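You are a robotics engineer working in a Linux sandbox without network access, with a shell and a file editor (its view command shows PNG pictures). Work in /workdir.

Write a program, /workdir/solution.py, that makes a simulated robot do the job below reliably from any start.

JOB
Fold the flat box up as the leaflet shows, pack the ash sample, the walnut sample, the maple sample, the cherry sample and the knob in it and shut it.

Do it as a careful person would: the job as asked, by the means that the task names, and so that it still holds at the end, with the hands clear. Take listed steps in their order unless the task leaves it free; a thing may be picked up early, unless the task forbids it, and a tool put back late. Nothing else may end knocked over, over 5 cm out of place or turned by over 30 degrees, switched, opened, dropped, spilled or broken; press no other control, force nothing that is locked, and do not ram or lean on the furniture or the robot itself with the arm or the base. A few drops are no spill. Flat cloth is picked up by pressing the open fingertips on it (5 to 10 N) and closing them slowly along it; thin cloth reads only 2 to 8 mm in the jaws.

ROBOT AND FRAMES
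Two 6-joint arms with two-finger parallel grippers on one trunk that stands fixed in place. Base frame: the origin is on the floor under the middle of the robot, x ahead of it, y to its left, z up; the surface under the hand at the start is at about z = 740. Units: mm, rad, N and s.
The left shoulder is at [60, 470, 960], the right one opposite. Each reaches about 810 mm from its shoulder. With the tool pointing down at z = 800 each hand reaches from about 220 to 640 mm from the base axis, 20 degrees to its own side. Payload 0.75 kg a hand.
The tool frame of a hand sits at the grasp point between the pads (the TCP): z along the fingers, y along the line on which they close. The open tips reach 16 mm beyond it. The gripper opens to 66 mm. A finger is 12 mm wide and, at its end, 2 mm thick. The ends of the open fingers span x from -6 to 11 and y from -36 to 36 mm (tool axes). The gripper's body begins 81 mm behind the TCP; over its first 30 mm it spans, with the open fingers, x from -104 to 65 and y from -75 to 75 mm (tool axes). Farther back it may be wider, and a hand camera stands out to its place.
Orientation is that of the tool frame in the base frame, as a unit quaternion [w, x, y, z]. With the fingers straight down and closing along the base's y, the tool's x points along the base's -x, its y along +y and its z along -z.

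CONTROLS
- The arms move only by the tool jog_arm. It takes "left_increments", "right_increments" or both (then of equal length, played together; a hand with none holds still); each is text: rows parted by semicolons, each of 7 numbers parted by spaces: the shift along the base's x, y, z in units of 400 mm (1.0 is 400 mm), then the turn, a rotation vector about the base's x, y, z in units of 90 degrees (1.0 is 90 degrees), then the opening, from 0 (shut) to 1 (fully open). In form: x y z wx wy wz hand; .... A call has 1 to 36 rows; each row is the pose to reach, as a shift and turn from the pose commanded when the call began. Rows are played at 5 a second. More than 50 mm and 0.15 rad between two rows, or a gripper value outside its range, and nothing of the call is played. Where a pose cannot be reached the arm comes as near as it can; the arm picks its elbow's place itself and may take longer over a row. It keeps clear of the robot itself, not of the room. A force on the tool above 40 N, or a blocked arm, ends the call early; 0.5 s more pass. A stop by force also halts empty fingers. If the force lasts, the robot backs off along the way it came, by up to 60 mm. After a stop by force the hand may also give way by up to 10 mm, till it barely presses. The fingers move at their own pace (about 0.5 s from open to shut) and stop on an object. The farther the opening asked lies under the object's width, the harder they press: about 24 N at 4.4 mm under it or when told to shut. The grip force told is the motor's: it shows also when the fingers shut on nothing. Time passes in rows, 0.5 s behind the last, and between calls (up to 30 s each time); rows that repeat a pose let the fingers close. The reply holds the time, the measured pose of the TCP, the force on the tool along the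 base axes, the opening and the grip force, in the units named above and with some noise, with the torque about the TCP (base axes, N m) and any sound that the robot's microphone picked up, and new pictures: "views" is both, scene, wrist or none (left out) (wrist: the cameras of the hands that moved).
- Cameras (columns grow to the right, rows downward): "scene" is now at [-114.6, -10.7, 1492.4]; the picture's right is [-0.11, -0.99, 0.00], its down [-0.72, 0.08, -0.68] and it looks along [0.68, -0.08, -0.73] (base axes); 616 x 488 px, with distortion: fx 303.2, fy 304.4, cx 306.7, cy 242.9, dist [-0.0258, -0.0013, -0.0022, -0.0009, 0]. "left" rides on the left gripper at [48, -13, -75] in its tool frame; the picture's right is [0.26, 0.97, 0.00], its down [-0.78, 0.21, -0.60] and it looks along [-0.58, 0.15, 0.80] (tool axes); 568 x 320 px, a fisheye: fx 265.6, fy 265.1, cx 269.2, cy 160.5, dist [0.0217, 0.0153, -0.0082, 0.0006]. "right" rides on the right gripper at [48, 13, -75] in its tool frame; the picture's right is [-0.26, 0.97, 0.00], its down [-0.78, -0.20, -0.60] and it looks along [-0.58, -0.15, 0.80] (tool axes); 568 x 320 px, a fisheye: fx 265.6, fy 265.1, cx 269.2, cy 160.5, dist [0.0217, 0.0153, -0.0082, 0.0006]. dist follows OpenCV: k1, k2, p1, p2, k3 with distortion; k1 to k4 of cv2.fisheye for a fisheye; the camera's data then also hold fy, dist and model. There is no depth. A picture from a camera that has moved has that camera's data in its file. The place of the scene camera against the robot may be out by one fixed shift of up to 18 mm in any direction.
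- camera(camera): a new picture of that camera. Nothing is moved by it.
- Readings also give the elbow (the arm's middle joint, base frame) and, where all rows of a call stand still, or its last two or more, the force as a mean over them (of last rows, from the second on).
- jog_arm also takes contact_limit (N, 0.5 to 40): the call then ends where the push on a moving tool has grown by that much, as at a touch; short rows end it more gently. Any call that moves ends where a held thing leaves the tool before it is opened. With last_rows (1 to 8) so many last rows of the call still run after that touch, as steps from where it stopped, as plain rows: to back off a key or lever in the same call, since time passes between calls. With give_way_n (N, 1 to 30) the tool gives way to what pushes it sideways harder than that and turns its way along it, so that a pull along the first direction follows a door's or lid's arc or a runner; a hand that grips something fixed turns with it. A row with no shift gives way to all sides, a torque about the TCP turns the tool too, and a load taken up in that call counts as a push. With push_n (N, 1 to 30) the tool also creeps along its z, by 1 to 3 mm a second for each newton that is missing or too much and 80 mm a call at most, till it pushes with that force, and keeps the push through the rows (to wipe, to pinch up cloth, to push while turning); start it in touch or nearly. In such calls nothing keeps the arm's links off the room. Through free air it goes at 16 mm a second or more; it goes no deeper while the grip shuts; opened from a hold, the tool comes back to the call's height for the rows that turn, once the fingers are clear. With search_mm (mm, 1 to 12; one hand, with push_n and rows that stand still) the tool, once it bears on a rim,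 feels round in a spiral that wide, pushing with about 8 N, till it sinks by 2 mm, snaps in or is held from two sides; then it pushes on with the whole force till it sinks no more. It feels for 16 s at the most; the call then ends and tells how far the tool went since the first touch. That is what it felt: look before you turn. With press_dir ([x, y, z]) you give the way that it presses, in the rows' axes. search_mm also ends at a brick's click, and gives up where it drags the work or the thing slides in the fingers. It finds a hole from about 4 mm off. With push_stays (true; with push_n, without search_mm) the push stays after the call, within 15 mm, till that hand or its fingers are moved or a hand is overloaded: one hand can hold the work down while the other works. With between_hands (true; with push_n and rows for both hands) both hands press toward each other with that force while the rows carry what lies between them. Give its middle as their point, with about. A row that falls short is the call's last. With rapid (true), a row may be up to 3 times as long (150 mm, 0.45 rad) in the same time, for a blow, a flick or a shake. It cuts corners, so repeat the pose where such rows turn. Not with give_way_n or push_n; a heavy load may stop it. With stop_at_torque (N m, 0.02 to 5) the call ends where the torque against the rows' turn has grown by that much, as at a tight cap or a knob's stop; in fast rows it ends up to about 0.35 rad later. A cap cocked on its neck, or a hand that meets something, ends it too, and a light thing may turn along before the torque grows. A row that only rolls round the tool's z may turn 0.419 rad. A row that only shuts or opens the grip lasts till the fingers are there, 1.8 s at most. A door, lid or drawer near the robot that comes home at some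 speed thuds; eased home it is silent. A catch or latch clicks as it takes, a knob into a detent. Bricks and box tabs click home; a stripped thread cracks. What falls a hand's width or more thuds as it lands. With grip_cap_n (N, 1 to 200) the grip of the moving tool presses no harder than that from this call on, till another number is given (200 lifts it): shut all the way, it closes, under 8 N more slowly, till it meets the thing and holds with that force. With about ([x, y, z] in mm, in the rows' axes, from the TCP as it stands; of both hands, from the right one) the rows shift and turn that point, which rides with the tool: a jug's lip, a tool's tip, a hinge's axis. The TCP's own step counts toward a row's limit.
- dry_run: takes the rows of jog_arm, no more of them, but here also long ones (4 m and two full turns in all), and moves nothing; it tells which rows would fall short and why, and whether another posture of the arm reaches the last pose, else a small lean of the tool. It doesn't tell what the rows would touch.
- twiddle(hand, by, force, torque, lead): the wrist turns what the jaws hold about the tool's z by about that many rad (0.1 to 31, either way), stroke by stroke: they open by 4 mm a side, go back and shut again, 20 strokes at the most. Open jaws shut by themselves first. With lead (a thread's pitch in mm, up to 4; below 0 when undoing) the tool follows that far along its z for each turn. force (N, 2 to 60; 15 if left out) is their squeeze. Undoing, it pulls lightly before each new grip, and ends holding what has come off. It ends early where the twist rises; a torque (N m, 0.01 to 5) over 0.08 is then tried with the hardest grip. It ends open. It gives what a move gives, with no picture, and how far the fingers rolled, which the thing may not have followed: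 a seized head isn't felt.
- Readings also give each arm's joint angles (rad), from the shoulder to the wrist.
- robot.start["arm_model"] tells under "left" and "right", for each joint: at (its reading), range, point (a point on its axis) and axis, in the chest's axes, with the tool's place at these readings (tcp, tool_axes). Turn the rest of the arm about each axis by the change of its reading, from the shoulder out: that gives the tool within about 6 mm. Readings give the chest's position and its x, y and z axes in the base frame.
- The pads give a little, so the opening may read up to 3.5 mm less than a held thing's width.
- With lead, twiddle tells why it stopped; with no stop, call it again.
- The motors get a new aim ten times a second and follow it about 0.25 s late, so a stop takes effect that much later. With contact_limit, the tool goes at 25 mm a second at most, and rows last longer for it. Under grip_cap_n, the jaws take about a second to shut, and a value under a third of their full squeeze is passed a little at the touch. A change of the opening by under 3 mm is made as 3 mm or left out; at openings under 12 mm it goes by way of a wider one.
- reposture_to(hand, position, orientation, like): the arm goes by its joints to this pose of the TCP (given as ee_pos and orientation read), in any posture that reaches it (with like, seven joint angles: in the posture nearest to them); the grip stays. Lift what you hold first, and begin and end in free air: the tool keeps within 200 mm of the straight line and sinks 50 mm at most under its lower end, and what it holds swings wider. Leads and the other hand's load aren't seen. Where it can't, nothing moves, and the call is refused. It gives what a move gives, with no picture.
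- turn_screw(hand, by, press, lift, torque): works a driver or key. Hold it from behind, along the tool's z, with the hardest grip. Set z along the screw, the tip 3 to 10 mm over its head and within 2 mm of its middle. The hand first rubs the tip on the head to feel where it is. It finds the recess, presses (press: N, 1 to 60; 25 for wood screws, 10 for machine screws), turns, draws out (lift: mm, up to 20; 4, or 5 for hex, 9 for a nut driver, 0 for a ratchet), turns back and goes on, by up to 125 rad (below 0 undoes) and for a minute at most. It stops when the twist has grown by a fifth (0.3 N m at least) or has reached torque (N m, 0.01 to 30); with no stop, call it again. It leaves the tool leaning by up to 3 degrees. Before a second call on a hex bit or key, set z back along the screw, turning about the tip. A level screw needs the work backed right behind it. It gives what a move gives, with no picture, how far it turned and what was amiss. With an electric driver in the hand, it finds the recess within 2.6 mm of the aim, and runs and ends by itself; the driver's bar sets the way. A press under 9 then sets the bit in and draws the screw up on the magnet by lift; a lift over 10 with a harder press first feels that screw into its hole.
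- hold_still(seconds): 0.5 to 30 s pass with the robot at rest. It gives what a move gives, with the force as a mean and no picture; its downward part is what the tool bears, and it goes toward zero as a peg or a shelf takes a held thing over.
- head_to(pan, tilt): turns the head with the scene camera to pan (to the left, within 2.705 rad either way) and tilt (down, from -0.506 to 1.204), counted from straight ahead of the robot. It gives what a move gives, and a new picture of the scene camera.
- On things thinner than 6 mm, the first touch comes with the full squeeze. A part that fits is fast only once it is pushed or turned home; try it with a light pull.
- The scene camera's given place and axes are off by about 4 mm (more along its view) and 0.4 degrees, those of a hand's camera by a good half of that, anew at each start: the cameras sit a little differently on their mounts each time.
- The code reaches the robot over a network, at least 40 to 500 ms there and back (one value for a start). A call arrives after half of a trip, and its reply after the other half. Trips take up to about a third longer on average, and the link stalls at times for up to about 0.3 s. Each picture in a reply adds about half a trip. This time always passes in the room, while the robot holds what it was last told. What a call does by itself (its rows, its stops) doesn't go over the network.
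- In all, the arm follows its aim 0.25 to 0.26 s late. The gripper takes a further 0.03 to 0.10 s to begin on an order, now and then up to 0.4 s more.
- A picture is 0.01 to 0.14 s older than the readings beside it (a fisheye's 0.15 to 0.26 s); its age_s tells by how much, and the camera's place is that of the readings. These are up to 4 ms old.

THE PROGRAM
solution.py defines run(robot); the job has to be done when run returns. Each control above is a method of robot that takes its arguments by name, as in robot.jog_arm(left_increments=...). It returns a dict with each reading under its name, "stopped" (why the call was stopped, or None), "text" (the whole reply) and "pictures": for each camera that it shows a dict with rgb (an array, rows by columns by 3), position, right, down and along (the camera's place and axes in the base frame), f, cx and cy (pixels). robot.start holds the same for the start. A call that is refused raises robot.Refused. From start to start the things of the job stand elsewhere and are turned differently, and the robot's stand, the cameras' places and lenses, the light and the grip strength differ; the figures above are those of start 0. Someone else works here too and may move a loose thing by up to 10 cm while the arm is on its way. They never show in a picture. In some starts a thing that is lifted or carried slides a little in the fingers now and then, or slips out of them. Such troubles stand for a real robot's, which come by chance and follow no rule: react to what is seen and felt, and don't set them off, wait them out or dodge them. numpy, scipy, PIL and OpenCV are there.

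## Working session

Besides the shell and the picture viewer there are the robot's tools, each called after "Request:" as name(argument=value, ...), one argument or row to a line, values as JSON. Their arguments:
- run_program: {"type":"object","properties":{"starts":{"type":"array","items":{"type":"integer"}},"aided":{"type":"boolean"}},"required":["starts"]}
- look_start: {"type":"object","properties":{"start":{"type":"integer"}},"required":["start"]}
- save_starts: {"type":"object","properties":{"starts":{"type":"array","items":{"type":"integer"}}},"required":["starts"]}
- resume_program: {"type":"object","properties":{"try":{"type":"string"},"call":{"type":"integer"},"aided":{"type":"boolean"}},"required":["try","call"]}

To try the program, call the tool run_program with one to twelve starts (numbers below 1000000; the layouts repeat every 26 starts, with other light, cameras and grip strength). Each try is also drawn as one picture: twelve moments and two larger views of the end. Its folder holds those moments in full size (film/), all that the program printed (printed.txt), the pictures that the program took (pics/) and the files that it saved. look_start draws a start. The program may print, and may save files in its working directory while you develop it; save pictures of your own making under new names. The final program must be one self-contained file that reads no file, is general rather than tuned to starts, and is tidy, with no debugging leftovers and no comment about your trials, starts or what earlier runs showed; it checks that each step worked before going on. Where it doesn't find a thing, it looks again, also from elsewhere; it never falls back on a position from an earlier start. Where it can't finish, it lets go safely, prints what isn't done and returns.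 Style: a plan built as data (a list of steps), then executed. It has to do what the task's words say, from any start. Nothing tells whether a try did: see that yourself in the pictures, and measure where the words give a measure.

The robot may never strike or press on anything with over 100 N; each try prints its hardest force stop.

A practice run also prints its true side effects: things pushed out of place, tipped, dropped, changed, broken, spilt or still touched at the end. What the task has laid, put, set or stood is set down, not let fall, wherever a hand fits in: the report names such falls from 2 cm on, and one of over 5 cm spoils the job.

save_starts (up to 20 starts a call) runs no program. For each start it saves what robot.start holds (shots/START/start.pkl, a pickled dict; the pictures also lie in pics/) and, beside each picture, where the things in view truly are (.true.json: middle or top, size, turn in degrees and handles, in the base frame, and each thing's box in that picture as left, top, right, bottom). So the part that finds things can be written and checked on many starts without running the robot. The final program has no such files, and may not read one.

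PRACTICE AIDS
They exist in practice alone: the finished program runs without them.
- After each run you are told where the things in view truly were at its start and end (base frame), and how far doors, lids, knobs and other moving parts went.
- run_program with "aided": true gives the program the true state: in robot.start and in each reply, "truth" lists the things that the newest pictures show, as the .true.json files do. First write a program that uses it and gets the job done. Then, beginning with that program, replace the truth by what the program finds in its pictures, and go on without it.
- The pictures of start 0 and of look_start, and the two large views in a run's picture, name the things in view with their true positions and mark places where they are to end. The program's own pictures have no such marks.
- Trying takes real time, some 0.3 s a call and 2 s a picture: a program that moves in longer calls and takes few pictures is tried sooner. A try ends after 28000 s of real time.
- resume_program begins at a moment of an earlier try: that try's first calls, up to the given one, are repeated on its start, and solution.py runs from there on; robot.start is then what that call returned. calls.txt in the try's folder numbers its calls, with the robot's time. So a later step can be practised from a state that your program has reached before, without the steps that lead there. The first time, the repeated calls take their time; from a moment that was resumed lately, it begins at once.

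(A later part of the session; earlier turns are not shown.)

```bash
cd /workdir && ls && cat lib0.py
```

```text
calib.pkl
cals.py
clr.py
dev.py
dry.py
e1.py
e2.py
e3.py
e4.py
e5.py
e6.py
e7.py
e8.py
e9.py
errm.py
errm2.py
fine.py
fold.py
fr.py
kin.py
lib0.py
lib1.py
lib2.py
mk.sh
mkcal.py
mkr.py
mont.py
off.py
outl.py
ov.py
parts.py
pics
rc.py
runs
shots
solution.py
start0
stf.py
top.py
x.py
import numpy as np, cv2, pickle, json
from scipy.spatial.transform import Rotation as Rot
np.set_printoptions(precision=1,suppress=True,linewidth=200)
def unit(v): v=np.asarray(v,float); return v/np.linalg.norm(v)
def q2R(q): return Rot.from_quat([q[1],q[2],q[3],q[0]]).as_matrix()
def frame(z,y):
    z=unit(z); y=np.asarray(y,float); y=unit(y-z*(y@z)); return np.column_stack([np.cross(y,z),y,z])
def rays(pic,px):
    K=np.array([[pic['f'],0,pic['cx']],[0,pic['fy'],pic['cy']],[0,0,1.]]); px=np.asarray(px,float).reshape(-1,1,2)
    d=np.asarray(pic['dist'],float)
    n=(cv2.fisheye.undistortPoints(px,K,d) if pic['model']=='fisheye' else cv2.undistortPoints(px,K,d)).reshape(-1,2)
    return n[:,:1]*pic['right']+n[:,1:]*pic['down']+pic['along']
def on_plane(pic,px,z):
    r=rays(pic,px); p=np.asarray(pic['position']); return p+r*((z-p[2])/r[:,2:])
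def project(pic,P):
    P=np.asarray(P,float).reshape(-1,3)-pic['position']
    x,y,z=P@pic['right'],P@pic['down'],P@pic['along']; d=pic['dist']
    if pic['model']=='fisheye':
        r=np.hypot(x,y)+1e-9; t=np.arctan2(r,z); t2=t*t
        s=t*(1+t2*(d[0]+t2*(d[1]+t2*(d[2]+t2*d[3]))))/r; a,b=x*s,y*s
    else:
        x,y=x/z,y/z; r2=x*x+y*y; k=1+r2*(d[0]+r2*(d[1]+r2*d[4]))
        a=x*k+2*d[2]*x*y+d[3]*(r2+2*x*x); b=y*k+d[2]*(r2+2*y*y)+2*d[3]*x*y
    return np.column_stack([a*pic['f']+pic['cx'],b*pic['fy']+pic['cy']])
class Bot:
    def __init__(s,robot):
        s.r=robot; s.last=robot.start
        s.cmd={h:[np.array(robot.start[h+'_ee_pos'],float),q2R(robot.start[h+'_orientation']),robot.start[h+'_finger_gap']/66] for h in('left','right')}
    def pos(s,h): return np.array(s.last[h+'_ee_pos'],float)
    def R(s,h): return q2R(s.last[h+'_orientation'])
    def go(s,left=None,right=None,step=40,turn=0.13,hold=0,**kw):
        tg={h:t for h,t in(('left',left),('right',right)) if t is not None}
        n=1
        for h,t in tg.items():
            p0,R0,g0=s.cmd[h]
            t=[p0 if t[0] is None else np.asarray(t[0],float),R0 if t[1] is None else t[1],g0 if t[2] is None else t[2]]; tg[h]=t
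            n=max(n,int(np.ceil(np.linalg.norm(t[0]-p0)/step)),int(np.ceil(Rot.from_matrix(t[1]@R0.T).magnitude()/turn)))
        paths={}
        for h,t in tg.items():
            p0,R0,g0=s.cmd[h]; w=Rot.from_matrix(t[1]@R0.T).as_rotvec()
            paths[h]=[(p0+(t[0]-p0)*k/n,Rot.from_rotvec(w*k/n).as_matrix()@R0,t[2]) for k in list(range(1,n+1))+[n]*hold]
        return s.play(paths,**kw)
    def play(s,paths,**kw):
        n=len(next(iter(paths.values())))
        for i in range(0,n,36):
            a=dict(kw)
            if i+36<n: a.pop('views',None)
            for h,pa in paths.items():
                p0,R0,_=s.cmd[h]
                a[h+'_increments']='; '.join(' '.join('%.5f'%v for v in [*((p-p0)/400),*(Rot.from_matrix(R@R0.T).as_rotvec()/(np.pi/2)),g]) for p,R,g in pa[i:i+36])
                s.cmd[h]=list(pa[i:i+36][-1])
            s.last=s.r.jog_arm(**a)
            if s.last['stopped']:
                print('STOPPED',s.last['stopped']); break
        return s.last
    def show(s,tag=''):
        for h in('left','right'):
            e=Rot.from_matrix(s.R(h)@s.cmd[h][1].T).as_rotvec()*57.3
            print(tag,h,'t',s.last['time'],'cmd',s.cmd[h][0],'err',s.pos(h)-s.cmd[h][0],'rot',e,'F',s.last[h+'_contact_force'],'gap',s.last[h+'_finger_gap'],'q',s.last[h+'_joint angles'])
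SIDE={'left':1,'right':-1}
LO=np.array([-3.054,-1.815,0.035,-3.054,-1.832,-3.054]); HI=np.array([3.054,1.221,3.106,3.054,2.199,3.054])
def Rz(a): c,s=np.cos(a),np.sin(a); return np.array([[c,-s,0],[s,c,0],[0,0,1.]])
def Ry(a): c,s=np.cos(a),np.sin(a); return np.array([[c,0,s],[0,1.,0],[-s,0,c]])
def Rx(a): c,s=np.cos(a),np.sin(a); return np.array([[1.,0,0],[0,c,-s],[0,s,c]])
def fk(h,q):
    s=-SIDE[h]; R=Rz(s*q[0])@Ry(q[1]); p=np.array([60,470*SIDE[h],960.])+R@[59.5,0,300]
    R=R@Ry(q[2]); p=p+R@[0,0,300]; R=R@Rz(s*q[3])@Ry(q[4])@Rz(s*q[5])
    return p+R@[0,0,199.8],R
def ik(h,p,R,flip=False):
    s=-SIDE[h]; w=p-199.8*R[:,2]-[60,470*SIDE[h],960.]
    a=np.arctan2(w[1],w[0]); r=np.hypot(w[0],w[1]); d=np.hypot(r,w[2]); L=np.hypot(59.5,300); o=np.arctan2(59.5,300)
    c=(d*d-L*L-300**2)/(2*L*300)
    if abs(c)>1: return None
    e=np.arccos(c); q1=np.arctan2(r,w[2])-np.arctan2(300*np.sin(e),L+300*c)-o; q2=e+o
    M=(Rz(a)@Ry(q1+q2)).T@R; k=-1 if flip else 1
    q4=k*np.arccos(np.clip(M[2,2],-1,1)); q3=np.arctan2(k*M[1,2],k*M[0,2]); q5=np.arctan2(k*M[2,1],-k*M[2,0])
    return np.array([s*a,q1,q2,s*q3,q4,s*q5])
def qof(r,h): return np.delete(np.array(r[h+'_joint angles']),2)
def tool(az,tilt,roll=0):
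    """fingers lean by tilt (deg) from straight down, pointing toward azimuth az; roll 0: closing line level, camera on the low side"""
    return Rz(np.radians(az))@Ry(np.pi-np.radians(tilt))@Rz(np.radians(roll))
def tr(r,names=None):
    out={}
    for t in r.get('truth',[]):
        n=t['name'].replace('flat box ','')
        if 'now' in t: out[n]=t['now']
        elif n=='flat box': out['box']=(t['centre'],t['yaw'],t['tilt'])
    return out
def settle(b,tol=1.0,n=4,gain=1.0,**tg):
    for i in range(n):
        a={}
        for h,(p,R) in tg.items():
            e=np.asarray(p,float)-b.pos(h); w=Rot.from_matrix(R@b.R(h).T).as_rotvec()
            if np.linalg.norm(e)>tol: a[h]=(b.cmd[h][0]+gain*e,Rot.from_rotvec(gain*w).as_matrix()@b.cmd[h][1],None)
        if not a: break
        b.go(hold=1,**a)
CAM={'left':(np.array([48,-13,-75.]),unit([-.58,.15,.8])),'right':(np.array([48,13,-75.]),unit([-.58,-.15,.8]))}
BODY=np.array([[x,y,z] for x,y,z in [(0,36,16),(0,-36,16),(-25,75,-75),(-25,-75,-75),(25,75,-75),(25,-75,-75),(65,0,-85),(-104,25,-110),(-104,-25,-110)]],float)
def jmove(b,hold=2,grip={},**kw):
    tg={h:kw.pop(h) for h in SIDE if h in kw}
    n=2
    q0={}
    for h,q in tg.items():
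        c=[ik(h,*b.cmd[h][:2],flip=f) for f in (False,True)]; m=qof(b.last,h)
        q0[h]=min(c,key=lambda a:np.abs(a-m).max()) if c[0] is not None else m
    while True:
        paths={h:[(*fk(h,q0[h]+(q-q0[h])*k/n),grip.get(h,b.cmd[h][2])) for k in range(n+1)] for h,q in tg.items()}
        if all(np.linalg.norm(a[0]-c[0])<42 and Rot.from_matrix(a[1]@c[1].T).magnitude()<.14 for pa in paths.values() for a,c in zip(pa,pa[1:])) and all(np.abs(q-q0[h]).max()/n<.2 for h,q in tg.items()): break
        n+=1
    return b.play({h:pa[1:]+[pa[-1]]*hold for h,pa in paths.items()},**kw)
def R2q(R): x,y,z,w=Rot.from_matrix(R).as_quat(); return [float(w),float(x),float(y),float(z)]
def repost(b,h,q):
    p,R=fk(h,q); b.last=b.r.reposture_to(hand=h,position=[float(v) for v in p],orientation=R2q(R),like=[float(v) for v in np.insert(q,2,0)]); b.cmd[h][:2]=p,R
    if b.last['stopped']: print('STOPPED',b.last['stopped'])
```

```bash
cd /workdir && cat lib2.py && cat clr.py
```

```text
BAND=np.array([5.5,11,7.5,3,2,4.5])/1000; KP=np.array([65,265,227,15,72,10.])
TIP=np.array([2.5,0,16.]); Z=np.array([0,0,1.]); rad=np.radians
def turn(R1,R0): return Rot.from_matrix(R1@R0.T).as_rotvec()
def spin(w): return Rot.from_rotvec(w).as_matrix()
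class Hand:
    def __init__(s,h,start,cal):
        s.h=h; s.dq,s.t,s.w=[np.array(c,float) for c in cal]; s.W=spin(s.w)
        s.q=qof(start,h); s.cmd=(np.array(start[h+'_ee_pos'],float),q2R(start[h+'_orientation'])); s.gap=start[h+'_finger_gap']
        s.bias=np.array([0,-17,-9,0,-3,0])/1000; s.f=np.zeros(3); s.d=np.zeros(6); s.rows=[]; s.load=np.zeros(6); s.read(start)
    def read(s,r):
        q=qof(r,s.h); p=np.array(r[s.h+'_ee_pos']); J=np.array([(fk(s.h,q+e)[0]-fk(s.h,q)[0])*1e4 for e in np.eye(6)*1e-4]).T
        s.m=q+np.linalg.pinv(J)@(p-fk(s.h,q)[0]); s.F=np.array(r.get(s.h+'_mean force',r[s.h+'_contact_force'])); s.width=r[s.h+'_finger_gap']; s.squeeze=r[s.h+'_finger_force']
    def pose(s,q,pt=TIP):
        p,R=fk(s.h,q+s.dq); R=s.W@R; return p+s.t+R@pt,R
    def aim(s,finger=0): return s.pose(s.q,TIP+[0,finger*s.gap/2,0])
    def now(s,finger=0): return s.pose(s.m,TIP+[0,finger*s.width/2,0])
    def felt(s,finger=0):
        pt=TIP+[0,finger*s.gap/2,0]; p=s.pose(s.q,pt)[0]; J=np.array([(s.pose(s.q+e,pt)[0]-p)*1e4 for e in np.eye(6)*1e-4])
        return s.f+np.linalg.solve(J.T@(J/KP[:,None])/1000,p-s.pose(s.m,pt)[0])
    def solve(s,p,R,pt=TIP,near=None):
        c=[ik(s.h,np.asarray(p,float)-R@pt-s.t,s.W.T@R,f) for f in (False,True)]
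        if c[0] is None: raise ValueError(f'{s.h} cannot reach {p}')
        q=(c[0] if near is None else min(c,key=lambda a:np.abs(a-near).sum()))-s.dq
        if (q<LO).any() or (q>HI).any(): raise ValueError(f'{s.h} joint limit {p} {q}')
        return q
    def add(s,q,gap,f,pt=TIP):
        s.d=np.clip(s.d+(q-s.q)/.002,-1,1); s.q,s.gap,s.f=q,gap,f; p=s.pose(q,pt)[0]
        s.load=np.array([(s.pose(q+e,pt)[0]-p)*10 for e in np.eye(6)*1e-4])@f/KP if f.any() else np.zeros(6)
        s.rows.append((*fk(s.h,q+s.bias+BAND*s.d+s.load),gap,q))
    def line(s,p=None,R=None,gap=None,force=None,finger=0,step=8,n=1):
        p0,R0=s.aim(finger); g0,f0=s.gap,s.f
        p=p0 if p is None else np.asarray(p,float); w=np.zeros(3) if R is None else turn(R,R0); gap=g0 if gap is None else gap; f=f0 if force is None else np.array(force,float)
        n=max(n,int(np.ceil(max(np.linalg.norm(p-p0),np.linalg.norm(w)*100)/step)),int(np.ceil(np.linalg.norm(w)/.12)))
        for t in np.arange(1,n+1)/n:
            g=g0+(gap-g0)*t; pt=TIP+[0,finger*g/2,0]; s.add(s.solve(p0+(p-p0)*t,spin(w*t)@R0,pt,s.q),g,f0+(f-f0)*t,pt)
        return s
    def by(s,d,finger=0,**kw): return s.line(s.aim(finger)[0]+d,finger=finger,**kw)
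    def swing(s,p,R,gap=None,finger=0):
        gap=s.gap if gap is None else gap; q0=s.q; q=s.solve(p,R,TIP+[0,finger*gap/2,0]); n=1
        while True:
            P=[fk(s.h,q0+(q-q0)*k/n) for k in range(n+1)]
            if np.abs(q-q0).max()/n<.2 and all(np.linalg.norm(a[0]-c[0])<40 and np.linalg.norm(turn(a[1],c[1]))<.125 for a,c in zip(P,P[1:])): break
            n+=1
        for k in range(1,n+1): s.add(q0+(q-q0)*k/n,gap,np.zeros(3))
        return s
class Rig:
    def __init__(s,robot,cal):
        s.r=robot; s.last=robot.start; s.hands={h:Hand(h,robot.start,cal[h]) for h in SIDE}; s.left,s.right=s.hands['left'],s.hands['right']; s.calls=0
    def play(s,hold=1,learn=False,**kw):
        H=[a for a in s.hands.values() if a.rows]; n=max(len(a.rows) for a in H)
        rows={a.h:[(*a.cmd,0)] for a in H}
        at=lambda a,k:a.rows[min(k,len(a.rows)-1)] if a.rows else (0,0,a.gap,a.q)
        c=min(clearance(s.left,s.right,at(s.left,k)[3],at(s.right,k)[3],at(s.left,k)[2],at(s.right,k)[2]) for k in {*range(0,n,2),n-1})
        if c<15: print('   !! clearance',round(c))
        for k in range(n+hold):
            D={a.h:(rows[a.h][-1],a.rows[min(k,len(a.rows)-1)]) for a in H}
            m=int(max(max(np.linalg.norm(c[0]-b[0])/48,np.linalg.norm(turn(c[1],b[1]))/.145) for b,c in D.values()))+1
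            for h,(b,c) in D.items(): rows[h]+=[(b[0]+(c[0]-b[0])*j/m,spin(turn(c[1],b[1])*j/m)@b[1],c[2]) for j in range(1,m+1)]
        for a in H: a.rows=[]; rows[a.h].pop(0)
        n=len(rows[a.h])
        for i in range(0,n,36):
            k=dict(kw)
            if i+36<n: k.pop('views',None)
            for a in H:
                p0,R0=a.cmd; part=rows[a.h][i:i+36]; a.cmd=part[-1][:2]
                k[a.h+'_increments']='; '.join(' '.join('%.5f'%v for v in [*((p-p0)/400),*(turn(R,R0)/(np.pi/2)),np.clip(g/66,0,1)]) for p,R,g in part)
            s.last=s.r.jog_arm(**k)
            for a in s.hands.values(): a.read(s.last)
            for l in s.last['text'].split('\n'):
                if any(w in l for w in('sound','hear','short','click','reach')): print('   >>',l)
            if s.last['stopped']:
                print('STOPPED',s.last['stopped'])
                for a in H: a.cmd=fk(a.h,a.m); a.q=a.m.copy(); a.d*=0
                return s.last
        if learn:
            for a in H: a.bias+=(a.q-a.m)*[.8,.8,.8,.4,.6,.4]
        return s.last
    def home(s):
        for h,a in s.hands.items():
            q=ik(h,np.array([330,330.*SIDE[h],1050]),tool(0,0)); p,R=fk(h,q)
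            s.last=s.r.reposture_to(hand=h,position=[float(v) for v in p],orientation=R2q(R),like=[float(v) for v in np.insert(q,2,0)])
            a.cmd=(p,R); a.q=q-a.bias
        for a in s.hands.values(): a.read(s.last)
from scipy.spatial import cKDTree
def _box(x,y,z,st=12):
    g=[np.linspace(a,b,max(2,int(np.ceil((b-a)/st))+1)) for a,b in (x,y,z)]; P=np.array(np.meshgrid(*g)).reshape(3,-1).T
    return P[np.any([(P[:,i]==g[i][0])|(P[:,i]==g[i][-1]) for i in range(3)],0)]
HULL=np.vstack([_box((-25,25),(-75,75),(-119,-72)),_box((25,65),(-30,30),(-105,-72)),_box((-104,-25),(-28,28),(-150,-100)),_box((-35,35),(-35,35),(-200,-119))])
def finger_pts(gap):
    out=[]
    for d in (0,4,9,16,24,34,46,60,74,88):
        for sx in np.linspace(-2.5-min(d,50)*.49,7.5+min(d,60)*.22,2 if d<15 else 3):
            for t in (0,2+min(d,50)*.49):
                out+=[(sx,s*(gap/2+t),16-d) for s in (1,-1)]
    return np.array(out)
def cloud(a,q,gap):
    p,R=a.pose(q,np.zeros(3)); w=p-199.8*R[:,2]; sh=np.array([60,470*SIDE[a.h],960.]); el=sh+Rz(-SIDE[a.h]*q[0])@Ry(q[1])@[59.5,0,300]
    return p+np.vstack([finger_pts(gap),HULL])@R.T,np.vstack([np.linspace(w,el,16),np.linspace(el,sh,10)])
def clearance(l,r,ql=None,qr=None,gl=None,gr=None):
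    A,a=cloud(l,l.q if ql is None else ql,l.gap if gl is None else gl); B,b=cloud(r,r.q if qr is None else qr,r.gap if gr is None else gr)
    TA,Ta=cKDTree(A),cKDTree(a)
    return min(TA.query(B)[0].min(),TA.query(b)[0].min()-40,Ta.query(B)[0].min()-40,Ta.query(b)[0].min()-80)
```

```bash
cd /workdir && cat x.py && cat fold.py && cat e9.py && cat mkr.py mk.sh dry.py
```

```text
SHORT={'right side':'Ns','left side':'Fs','right front ear':'Nfe','left front ear':'Ffe','right back ear':'Nbe','left back ear':'Fbe','front wall':'fw','wall top':'top','inner wall':'in','back wall':'bw','lid':'lid','right lid wing':'Nw','left lid wing':'Fw','lid flap':'flap'}
PIV={'Ns':(-91.5,0),'Fs':(91.5,0),'fw':(0,91.5),'bw':(0,-91.5),'lid':(0,-142.8),'flap':(0,-316)}; UP={'lid':['back wall'],'flap':['back wall','lid']}
class X:
    def __init__(s,robot,start,state=None):
        s.r=robot; s.g=Rig(robot,CALS[start])
        if state: 
            for h in SIDE: s.g.hands[h].__dict__.update(state[h])
        else: s.g.home()
        s.box()
    def box(s):
        s.seen=s.r.camera(camera='scene'); s.locate(s.seen)
    def locate(s,reply):
        T={t['name']:t for t in reply['truth']}; t=T['flat box']; o=np.array(t['centre'][:2]); y=rad(t['yaw']+180)
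        M=[((0,0),o)]+[(PIV[SHORT[k[9:]]],np.array(v['pivot'][:2])) for k,v in T.items() if k[9:] in SHORT and SHORT[k[9:]] in PIV and all(abs(T.get('flat box '+n,{'now':99})['now'])<3 for n in UP.get(SHORT[k[9:]],[]))]
        A=np.array([[1,0,-(Rz(y)@[*p,0])[1]] for p,_ in M]+[[0,1,(Rz(y)@[*p,0])[0]] for p,_ in M]+[[0,0,60]]); e=np.array([c-o-(Rz(y)@[*p,0])[:2] for p,c in M]); d=np.linalg.lstsq(A,np.r_[e[:,0],e[:,1],0],rcond=None)[0]
        s.o=np.array([*(o+d[:2]),740.]); s.yaw=(np.degrees(y+d[2])+180)%360-180; s.B=Rz(rad(s.yaw))
    def item(s,n): return [t for t in s.r.camera(camera='scene')['truth'] if t['name'].startswith(n)][0]
    def W(s,*p): return s.o+s.B@p
    def ang(s,n): return tr(s.g.last).get({v:k for k,v in SHORT.items()}[n])
    def rep(s,tag,*hs,finger=0):
        t=tr(s.g.last); b=t.get('box',[[0,0,0],0,0])
        print(tag,*[f'{a.h[0]}{(a.now(finger)[0]-s.o)@s.B} F{(a.F@s.B).round()} g{a.width}/{a.squeeze}' for a in hs],'box',[int(v) for v in b[0]],int(b[1]),b[2] or '',' '.join(f'{SHORT[k]}={v:.0f}' for k,v in t.items() if k in SHORT and abs(v)>.9))
    def save(s,name):
        pickle.dump({h:a.__dict__ for h,a in s.g.hands.items()},open(name+'.pkl','wb')); print('SAVED',name,'t',s.g.last['time'])

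def reach(a,p,az,roll=0,tilts=range(0,46,5)):
    for t in tilts:
        try:
            if a.solve(p,tool(az,t,roll))[2]>.45: return t
        except ValueError: pass
def land(g,a,p,R,gap,finger=0,up=70):
    a.swing(p+Z*up,R,gap,finger); g.play(learn=True); a.line(p+Z*12,finger=finger,step=20); g.play(learn=True); a.line(p+Z*4,finger=finger,step=4); g.play(learn=True)
def slide(x,a,p,R,q,R2,gap=66,f=10):
    g=x.g; land(g,a,p,R,gap); a.line(p,step=2); a.line(force=[0,0,-f],n=2); a.line(force=unit(q-p)*f*.4-f*Z,n=2); a.line(q,R2,step=10); g.play()
    for k in range(3):
        if np.linalg.norm((a.now()[0]-q)[:2])<3: break
        a.line(force=[*a.felt()[:2],-f],n=2); g.play()
    a.line(np.r_[a.now()[0][:2],q[2]],force=[0,0,-5],n=2); a.by(Z*70,force=[0,0,0],step=15); g.play()
def park(x):
    g=x.g; l=g.left
    for n,sx in (('cherry',330),('knob',400),('ash',468),('walnut',538),('maple',605)):
        for k in range(2):
            t=x.item(n); p=np.array([*t['centre'][:2],745.]); ra=np.degrees(np.arctan2(p[1]-470,p[0]-60)); az=ra if n=='knob' else t['yaw']+90; tilt=reach(l,p,az,tilts=range(0,16,5))
            if tilt is not None: break
            p[2]=758; tl=reach(l,p,ra); q=np.array([520,200,758.]); slide(x,l,p,tool(ra,tl),q,tool(np.clip(ra-az-45,-90,0),tl),25,8); l.swing((330,330,950),tool(0,0)); g.play()
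        w=34 if n=='knob' else 48
        land(g,l,p,tool(az,tilt),66); l.line(p,step=3); l.line(gap=w-6,n=3); g.play(2); l.by(Z*32); q=np.array([sx,305,745.]); l.line(q+Z*32,tool(-90,tilt),step=25); g.play(learn=True)
        l.line(q+Z*6); g.play(learn=True); l.line(q,step=2); l.line(gap=w+10,n=3); g.play(); l.by(Z*70,step=20); l.swing((330,330,900),tool(-45,0)); g.play()
def lean(n,side,tilt,over=0,roll=1):
    """closing along n, body leaning along side by tilt; over: the pushing face overhangs"""
    z=-Z*np.cos(rad(tilt))-side*np.sin(rad(tilt)); b=rad(over); return frame(z*np.cos(b)+n*np.sin(b),roll*(n*np.cos(b)-z*np.sin(b)))
def low(R): return 6.5*abs(R[2,0])
def hold(g,a,p,R,f=20,gap=66):
    p=p+Z*(low(R)+abs(R[2,1])*gap/2); land(g,a,p,R,gap); a.line(p,step=2); a.line(force=[0,0,-f],n=3); g.play()
def bring(x,a,o,yaw=0,f=20):
    g=x.g
    for k in range(3):
        p,R=a.now(); T=Rz(rad(yaw-x.yaw)); q=np.r_[o,740]+T@(p-x.o); q[2]=a.aim()[0][2]
        if np.linalg.norm(q-p)<5 and abs(yaw-x.yaw)<2: break
        a.line(force=unit((q-p)*[1,1,0])*5-10*Z,n=2); a.line(q,T@a.aim()[1],step=10); g.play()
        for j in range(3):
            if np.linalg.norm((a.now()[0]-q)[:2])<3: break
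            a.line(force=[*a.felt()[:2],-10],n=2); g.play()
        a.line(np.r_[a.now()[0][:2],q[2]],force=[0,0,-f],n=2); g.play(); x.box()
class Crease:
    def __init__(s,x,name,H,n,L,a,Rf,b,T=.5):
        s.x,s.name,s.H,s.n,s.L,s.a,s.b,s.T=x,name,x.W(*H,1.5),x.B@[*n,0],L,a,b,T; s.R=Rf; s.F=int(np.sign(Rf(0)[:,1]@s.n)); s.down=-b.f[2]
    def out(s,t): return s.n*np.cos(rad(t))+Z*np.sin(rad(t))
    def at(s,t,r,off=1.5): return s.H+r*s.out(t)-off*s.out(t+90)
    def rep(s,tag):
        p,R=s.a.now(s.F); p=p-s.H-Z*low(R); s.x.rep(f'{tag} r{np.hypot(p@s.n,p[2]):.1f} ph{np.degrees(np.arctan2(p[2],p@s.n)):.1f} felt{(s.a.felt(s.F)@s.x.B).round()} Fa{(s.a.F@s.x.B).round()}')
    def push(s,p,f,t=0,**kw):
        R=s.R(t); s.a.line(None if p is None else p+Z*low(R),R,force=f,finger=s.F,**kw); s.b.line(force=-f*[1,1,0]-Z*s.down,n=len(s.a.rows)-len(s.b.rows))
    def lift(s,f=8,top=32):
        g,a,F=s.x.g,s.a,s.F; p=s.at(0,s.L+4); R=s.R(0)
        land(g,a,p+Z*low(R),R,66,F); s.push(p,-3*Z,step=2); g.play(); s.rep('table')
        s.push(s.at(0,s.L),-s.n*(f+3)-3*Z,step=2); g.play(2); s.rep('edge')
        s.push(None,-s.n*f,n=2)
        for t in np.arange(2,top+1,2): s.push(s.at(t,s.L),-f*s.out(t)+s.out(t+90)*min(t/12,1)*s.torque(t)/s.L,step=3)
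        g.play(2); s.rep('lift')
        s.push(s.at(top-10,s.L+10),0*Z,step=4); s.push(s.at(0,s.L+6)+Z*2,0*Z,step=8); g.play(); s.rep('free')
    def torque(s,t): return 1000*s.T*(.4*t+7.2)/43
    def bend(s,angles,grip=11):
        g,a,F=s.x.g,s.a,s.F; extra=np.zeros(2)
        for t in angles:
            r=s.L-np.interp(t,[45,90],[0,grip]); rad_f=np.interp(t,[40,70],[6,0]); off=np.interp(t,[0,40,90],[4,4,1.5])
            f=s.out(t+90)*(s.torque(t)/r*min(t/20,1)+extra[0])+s.out(t)*(extra[1]-rad_f)
            s.push(s.at(t,r,off if t else 1),f,t,step=4); g.play(); s.rep(f'bend{t}')
            d=a.felt(F)-f; extra+=[.7*d@s.out(t+90),.7*d@s.out(t)*(t>50)]
    def free(s,t0,t1):
        for t in np.linspace(t0,t1,6)[1:]: s.push(s.at(t,s.L-8,3),s.a.f*(.5 if t>t1 else 0),t,step=6)
        s.x.g.play(2); s.rep('free')
def run(robot):
    x=X(robot,21,STATE); g=x.g; r=g.right; l=g.left; U,V=x.B[:,0],x.B[:,1]
    hold(g,l,x.W(18,10,3),lean(U,V,38,0,1)); bring(x,l,(435,-55)); U,V=x.B[:,0],x.B[:,1]; x.save('s2')
    for k,(f,ln,over,down) in enumerate([(10,0,-3,4),(6,0,-3,4),(14,0,-3,4),(10,10,-3,4),(10,0,-8,4),(10,0,-3,10),(6,10,-3,10),(14,10,-3,10),(8,0,-3,4),(8,10,-5,4)]):
        x.box(); U,V=x.B[:,0],x.B[:,1]
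        s=Crease(x,'Ns',(-91.5,((l.now()[0]-x.o)@V)-5),(-1,0),51,r,lambda t:lean(-U,-V,ln,over,1),l); a,F=r,s.F; p=s.at(0,s.L+4); R=s.R(0); out=[]
        def rep():
            p=a.now(F)[0]-s.H; out.append('%.1f,%.1f F%.0f,%.0f a%.0f'%(p@s.n,p[2]+1.5-low(R),a.F@s.n,a.F[2],x.ang('Ns'))); return p@s.n
        land(g,a,p+Z*low(R),R,66,F,30); s.push(p,-3*Z,step=2); g.play()
        s.push(s.at(0,s.L),-s.n*(f+3)-3*Z,step=2); g.play(2); L=rep()
        s.push(s.at(0,L),-s.n*(f+3)-down*Z,n=2); g.play(2); L=rep()
        for T in ((1,2,3),(4.5,6,8),(10,12,14)):
            for t in T: s.push(s.at(t,L),-f*s.out(t)+s.out(t+90)*min(t/12,1)*s.torque(t)/s.L,step=3)
            g.play(1)
            if rep()<L-6 or x.ang('Ns')>7: break
        print(f,ln,over,down,' | '.join(out),'OK' if x.ang('Ns')>5 else 'fail',x.o[:2],round(x.yaw,1))
        s.push(s.at(20,s.L+10),0*Z,step=4); g.play()
import sys,pickle,glob,re,base64
# mkr.py run state files... : builds solution.py that starts from a saved state
run=glob.glob(f'runs/{sys.argv[1]}_*')[0]; st=open(f'{run}/{sys.argv[2]}.pkl','rb').read()
src=''.join(open(f).read() for f in ['lib0.py','lib2.py','clr.py','cals.py','x.py','fold.py']+sys.argv[3:])
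open('solution.py','w').write(src+f'\nimport base64\nSTATE=pickle.loads(base64.b64decode({base64.b64encode(st)!r}))\n')
print(run,[l for l in open(run+'/printed.txt') if l.startswith('SAVED')])
#!/bin/sh
cat lib0.py lib2.py clr.py cals.py x.py "$@" > solution.py
import sys
G={'__name__':'dry'}; exec(open('solution.py').read(),G); np=G['np']; X,Rig=G['X'],G['Rig']
o=eval(sys.argv[1]) if len(sys.argv)>1 else (428,41)
import pickle
class R:
    start=pickle.load(open('shots/21/start.pkl','rb'))
    def __getattr__(s,n): return lambda **k:s.start
def play(s,hold=1,learn=False,**kw):
    H=[a for a in s.hands.values() if a.rows]; n=max(len(a.rows) for a in H)
    at=lambda a,k:a.rows[min(k,len(a.rows)-1)] if a.rows else (0,0,a.gap,a.q)
    c=min(G['clearance'](s.left,s.right,at(s.left,k)[3],at(s.right,k)[3],at(s.left,k)[2],at(s.right,k)[2]) for k in range(n)); f=sys._getframe(1); where=f'{f.f_code.co_name}:{f.f_lineno}<{f.f_back.f_lineno}'
    if c<22: print('clearance',round(c),where)
    for a in H:
        Q=np.array([r[3] for r in a.rows]); z=min(G['cloud'](a,r[3],r[2])[0][-len(G['HULL']):,2].min() for r in a.rows)-740
        if z<15: print('low body',a.h,round(z),where)
        if len(Q)>1 and np.abs(np.diff(Q,axis=0)).max()>.25: print('jump',a.h,np.abs(np.diff(Q,axis=0)).max(0).round(2),where)
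        if Q[:,2].min()<.5 or np.abs(Q[:,4]).min()<.2 or Q[:,1].max()>1.17 or np.abs(Q[:,[3,5]]).max()>2.9: print('near limit',a.h,Q.min(0).round(2).tolist(),Q.max(0).round(2).tolist(),where)
        a.rows=[]; a.m=a.q.copy(); a.width=a.gap
    return s.last
Rig.play=play; Rig.home=lambda s:None
def box(s):
    if not hasattr(s,'o'): s.o=np.array([*o,740.]); s.yaw=0; s.B=np.eye(3)
X.box=box; X.ang=lambda s,n:88; X.rep=lambda *a,**k:None; X.save=lambda *a:None; X.locate=lambda *a:None
b0=G['bring']
def bring(x,a,o,yaw=0,f=20):
    p,Rm=a.aim(); T=G['Rz'](np.radians(yaw-x.yaw)); a.line(np.r_[o,740]+T@(p-x.o),T@Rm,step=10); x.g.play(); x.o=np.r_[o,740.]; x.yaw=yaw; x.B=T@x.B
G['bring']=bring
G['run'](R()); print('dry ok')
```

```bash
cd /workdir && sed -i 's/x.W(18,10,3)/x.W(30,10,3)/; s/lean(-U,-V,ln,over,1)/lean(-U,-V,ln,over,ROLL)/' e9.py && for r in 1 -1; do sed -i '/^ROLL=/d' e9.py; echo "ROLL=$r" >> e9.py; python3 mkr.py 017 s1 e9.py >/dev/null; echo roll $r; python3 dry.py 2>&1 | grep -v fail | grep -v OK | sort | uniq -c | sort -rn | head -20; done
```

```text
roll 1
      9 clearance 15 land:249<318
      5 clearance 13 run:326<28
      5 clearance 12 run:323<28
      5 clearance 12 run:320<28
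      5 clearance 11 land:249<318
      5 clearance 10 run:318<28
      4 clearance 10 run:319<28
      2 clearance 19 land:249<318
      1 dry ok
      1 clearance 5 land:249<318
      1 clearance 22 land:249<318
      1 clearance 21 land:249<318
      1 clearance 20 land:249<318
      1 clearance 19 run:326<28
      1 clearance 18 land:249<318
      1 clearance 15 run:318<28
      1 clearance 14 run:323<28
      1 clearance 14 run:320<28
      1 clearance 14 run:319<28
      1 clearance 11 run:319<28
roll -1
      5 clearance 19 land:249<318
      5 clearance 17 run:326<28
      5 clearance 16 land:249<318
      5 clearance 15 run:323<28
      5 clearance 15 run:320<28
      5 clearance 15 run:319<28
      5 clearance 15 run:318<28
      1 dry ok
      1 clearance 22 run:326<28
      1 clearance 21 land:249<318
      1 clearance 19 run:318<28
      1 clearance 18 run:323<28
      1 clearance 18 run:320<28
      1 clearance 18 run:319<28
      1 clearance 17 land:249<318
```

```bash
cd /workdir && sed -i 's/x.W(30,10,3)/x.W(45,10,3)/' e9.py && python3 mkr.py 017 s1 e9.py; python3 dry.py 2>&1 | grep -v fail | grep -v OK | sort | uniq -c | sort -rn | head -20
```

```text
runs/017_start21 ['SAVED s1 t 148.6\n']
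      5 clearance 20 run:326<28
      5 clearance 20 run:318<28
      5 clearance 20 land:249<318
      5 clearance 18 run:323<28
      5 clearance 18 run:320<28
      5 clearance 18 run:319<28
      1 dry ok
```

Request:
resume_program(
  try="runs/017_start21",
  call=65,
  aided=true,
)

```text
start 21: the program crashed; ended at 241 s after 62 calls; force stops 0; side effects: sample box is still touched; picture: runs/023_start21/film.png
truly, at the start (base frame, mm): flat box middle [431.0, -215.0, 741.0], turned -179.0 degrees; ash sample middle [331.0, 35.0, 749.0], turned -56.0 degrees; flat box inside top [432.0, -216.0, 743.0], turned -179.0 degrees; walnut sample middle [426.0, 51.0, 749.0], turned -94.0 degrees; maple sample middle [598.0, 55.0, 749.0], turned -74.0 degrees; cherry sample middle [415.0, 126.0, 749.0], turned -91.0 degrees; knob middle [515.0, 127.0, 754.0], turned -86.0 degrees; flat box right front ear middle [313.0, -98.0, 741.0], turned to -0.0 degrees (shut 90.0, open 0.0); flat box front wall middle [430.0, -97.0, 741.0], turned to -0.0 degrees (shut 90.0, open 0.0); flat box wall top middle [430.0, -68.0, 741.0], turned to -0.0 degrees (shut 90.0, open 0.0); flat box right side middle [314.0, -216.0, 741.0], turned to 0.0 degrees (shut 90.0, open 0.0); flat box inner wall middle [429.0, -40.0, 741.0], turned to -0.0 degrees (shut 90.0, open 0.0); flat box left front ear middle [547.0, -96.0, 741.0], turned to -0.0 degrees (shut 90.0, open 0.0); flat box right back ear middle [316.0, -333.0, 741.0], turned to 0.0 degrees (shut 90.0, open 0.0); flat box left side middle [549.0, -213.0, 741.0], turned to 0.0 degrees (shut 90.0, open 0.0); flat box back wall middle [433.0, -332.0, 741.0], turned to -0.0 degrees (shut 90.0,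 open 0.0)
truly, at the end (base frame, mm): flat box middle [570.0, -51.0, 741.0], turned -172.0 degrees; ash sample middle [472.0, 310.0, 749.0], turned -180.0 degrees; flat box inside top [570.0, -52.0, 743.0], turned -172.0 degrees; walnut sample middle [541.0, 305.0, 749.0], turned 179.0 degrees; maple sample middle [607.0, 306.0, 749.0], turned 179.0 degrees; cherry sample middle [333.0, 308.0, 749.0], turned 179.0 degrees; knob middle [404.0, 305.0, 754.0], turned -139.0 degrees; flat box front wall middle [554.0, 65.0, 742.0], turned to 0.0 degrees (shut 90.0, open 0.0); flat box right front ear middle [438.0, 49.0, 742.0], turned to -0.0 degrees (shut 90.0, open 0.0); flat box right side middle [454.0, -67.0, 742.0], turned to 0.9 degrees (shut 90.0, open 0.0); flat box wall top middle [550.0, 94.0, 742.0], turned to -0.0 degrees (shut 90.0, open 0.0); flat box inner wall middle [546.0, 122.0, 742.0], turned to -0.0 degrees (shut 90.0, open 0.0); flat box left front ear middle [669.0, 82.0, 742.0], turned to 0.0 degrees (shut 90.0, open 0.0); flat box left side middle [686.0, -35.0, 742.0], turned to 0.0 degrees (shut 90.0, open 0.0); flat box right back ear middle [470.0, -183.0, 742.0], turned to 0.0 degrees (shut 90.0, open 0.0); flat box back wall middle [586.0, -167.0, 741.0], turned to -0.0 degrees (shut 90.0, open 0.0)
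truly, parts that move: flat box right front ear turns from 90 (shut) to 0 (open) degrees: -0 at the start, -0.1 to -0 on the way, -0 at the end; flat box front wall turns from 90 (shut) to 0 (open) degrees: -0 at the start, -0 to 0.1 on the way, 0 at the end; flat box wall top turns from 90 (shut) to 0 (open) degrees: -0 at the start, -0.1 to -0 on the way, -0 at the end; flat box right side turns from 90 (shut) to 0 (open) degrees: 0 at the start, 0 to 8.4 on the way, 0.9 at the end; flat box inner wall turns from 90 (shut) to 0 (open) degrees: -0 at the start, -0 to -0 on the way, -0 at the end; flat box left front ear turns from 90 (shut) to 0 (open) degrees: -0 at the start, -0 to 0.2 on the way, 0 at the end; flat box right back ear turns from 90 (shut) to 0 (open) degrees: 0 at the start, 0 to 0 on the way, 0 at the end; flat box left side turns from 90 (shut) to 0 (open) degrees: 0 at the start, 0 to 0.1 on the way, 0 at the end
; short by 32.0 mm and 0.087 rad)
   !! clearance 6
   >> right hand out of reach, approached as far as the arm can: row 1 (row 1: the arm would meet the other arm; short by 6.0 mm and 0.017 rad)
   !! clearance 8
   !! clearance 7
   !! clearance 6
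STOPPED stopped in row 4 (left hand): the arm was blocked (hand on the other arm); the commanded pose is now the measured one
   !! clearance 0
   >> left hand out of reach, approached as far as the arm can: row 1 (row 1: the arm would meet the other arm; short by 37.0 mm and 0.087 rad)
   !! clearance -1
10 10 -3 4 10.5,-0.6 F24,5 a3 | -16.0,15.3 F-4,-3 a1 | -33.7,30.2 F4,2 a1 fail [500.6 -65. ] 4.9
   !! clearance 0
   !! clearance 1
   !! clearance -2
   !! clearance -7
   !! clearance -8
   !! clearance -12
STOPPED stopped in row 2 (left hand): the arm was blocked (arm near the other arm); the commanded pose is now the measured one
   !! clearance 3
   >> left hand out of reach, approached as far as the arm can: row 1 (row 1: the arm would meet the other arm; short by 4.0 mm and 0.0 rad)
   !! clearance 2
10 0 -8 4 56.5,-0.1 F1,2 a1 | 46.0,3.4 F9,-2 a1 | 24.4,12.4 F-5,-2 a1 fail [542. -61.] 13.9
   !! clearance 3
   !! clearance 1
   !! clearance 1
Traceback (most recent call last):
  File "solution.py", line 318, in run
    land(g,a,p+Z*low(R),R,66,F,30); s.push(p,-3*Z,step=2); g.play()
    ~~~~^^^^^^^^^^^^^^^^^^^^^^^^^^
  File "solution.py", line 249, in land
    a.swing(p+Z*up,R,gap,finger); g.play(learn=True); a.line(p+Z*12,finger=finger,step=20); g.play(learn=True); a.line(p+Z*4,finger=finger,step=4); g.play(learn=True)
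                                                                                                                ~~~~~~^^^^^^^^^^^^^^^^^^^^^^^^^^^^
  File "solution.py", line 149, in line
    g=g0+(gap-g0)*t; pt=TIP+[0,finger*g/2,0]; s.add(s.solve(p0+(p-p0)*t,spin(w*t)@R0,pt,s.q),g,f0+(f-f0)*t,pt)
                                                    ~~~~~~~^^^^^^^^^^^^^^^^^^^^^^^^^^^^^^^^^
  File "solution.py", line 138, in solve
    if (q<LO).any() or (q>HI).any(): raise ValueError(f'{s.h} joint limit {p} {q}')
                                     ^^^^^^^^^^^^^^^^^^^^^^^^^^^^^^^^^^^^^^^^^^^^^^
ValueError: right joint limit [417.  -16.6 748. ] [ 0.9  1.2  0.5 -0.1  1.4  2.3]
```

```bash
cd /workdir && head -40 runs/023_start21/printed.txt
```

```text
SAVED s2 t 164.3
10 0 -3 4 50.8,-0.2 F26,9 a0 | 50.8,-0.2 F26,9 a0 | 50.9,0.3 F19,-2 a1 | 50.9,1.1 F17,-3 a2 | 50.4,6.6 F17,-3 a8 OK [436.4 -58.2] 0.9
6 0 -3 4 50.4,-0.1 F18,8 a0 | 50.4,-0.1 F17,9 a0 | 50.7,0.2 F8,-3 a1 | 50.7,1.5 F7,-4 a3 | 50.5,6.9 F9,-4 a8 OK [436.4 -58. ] 1.1
STOPPED stopped in row 5 (right hand): the arm was blocked (hand on something outside); the commanded pose is now the measured one
   !! clearance 13
   !! clearance 1
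   >> right hand out of reach, approached as far as the arm can: row 11 (row 11: the arm would meet the other arm; short by 3.0 mm and 0.0 rad)
14 0 -3 4 46.6,0.3 F29,7 a0 | 0.0,4.1 F15,1 a7 | -14.1,3.8 F21,1 a8 OK [436.6 -57.6] 0.9
   !! clearance 1
   >> right hand out of reach, approached as far as the arm can: row 1 (row 1: the arm would meet the other arm; short by 15.0 mm and 0.017 rad)
   !! clearance 3
   >> right hand out of reach, approached as far as the arm can: row 1 (row 1: the arm would meet the other arm; short by 32.0 mm and 0.087 rad)
   !! clearance 6
   >> right hand out of reach, approached as far as the arm can: row 1 (row 1: the arm would meet the other arm; short by 6.0 mm and 0.017 rad)
   !! clearance 8
   !! clearance 7
   !! clearance 6
STOPPED stopped in row 4 (left hand): the arm was blocked (hand on the other arm); the commanded pose is now the measured one
   !! clearance 0
   >> left hand out of reach, approached as far as the arm can: row 1 (row 1: the arm would meet the other arm; short by 37.0 mm and 0.087 rad)
   !! clearance -1
10 10 -3 4 10.5,-0.6 F24,5 a3 | -16.0,15.3 F-4,-3 a1 | -33.7,30.2 F4,2 a1 fail [500.6 -65. ] 4.9
   !! clearance 0
   !! clearance 1
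   !! clearance -2
   !! clearance -7
   !! clearance -8
   !! clearance -12
STOPPED stopped in row 2 (left hand): the arm was blocked (arm near the other arm); the commanded pose is now the measured one
   !! clearance 3
   >> left hand out of reach, approached as far as the arm can: row 1 (row 1: the arm would meet the other arm; short by 4.0 mm and 0.0 rad)
   !! clearance 2
10 0 -8 4 56.5,-0.1 F1,2 a1 | 46.0,3.4 F9,-2 a1 | 24.4,12.4 F-5,-2 a1 fail [542. -61.] 13.9
   !! clearance 3
   !! clearance 1
   !! clearance 1
Traceback (most recent call last):
```

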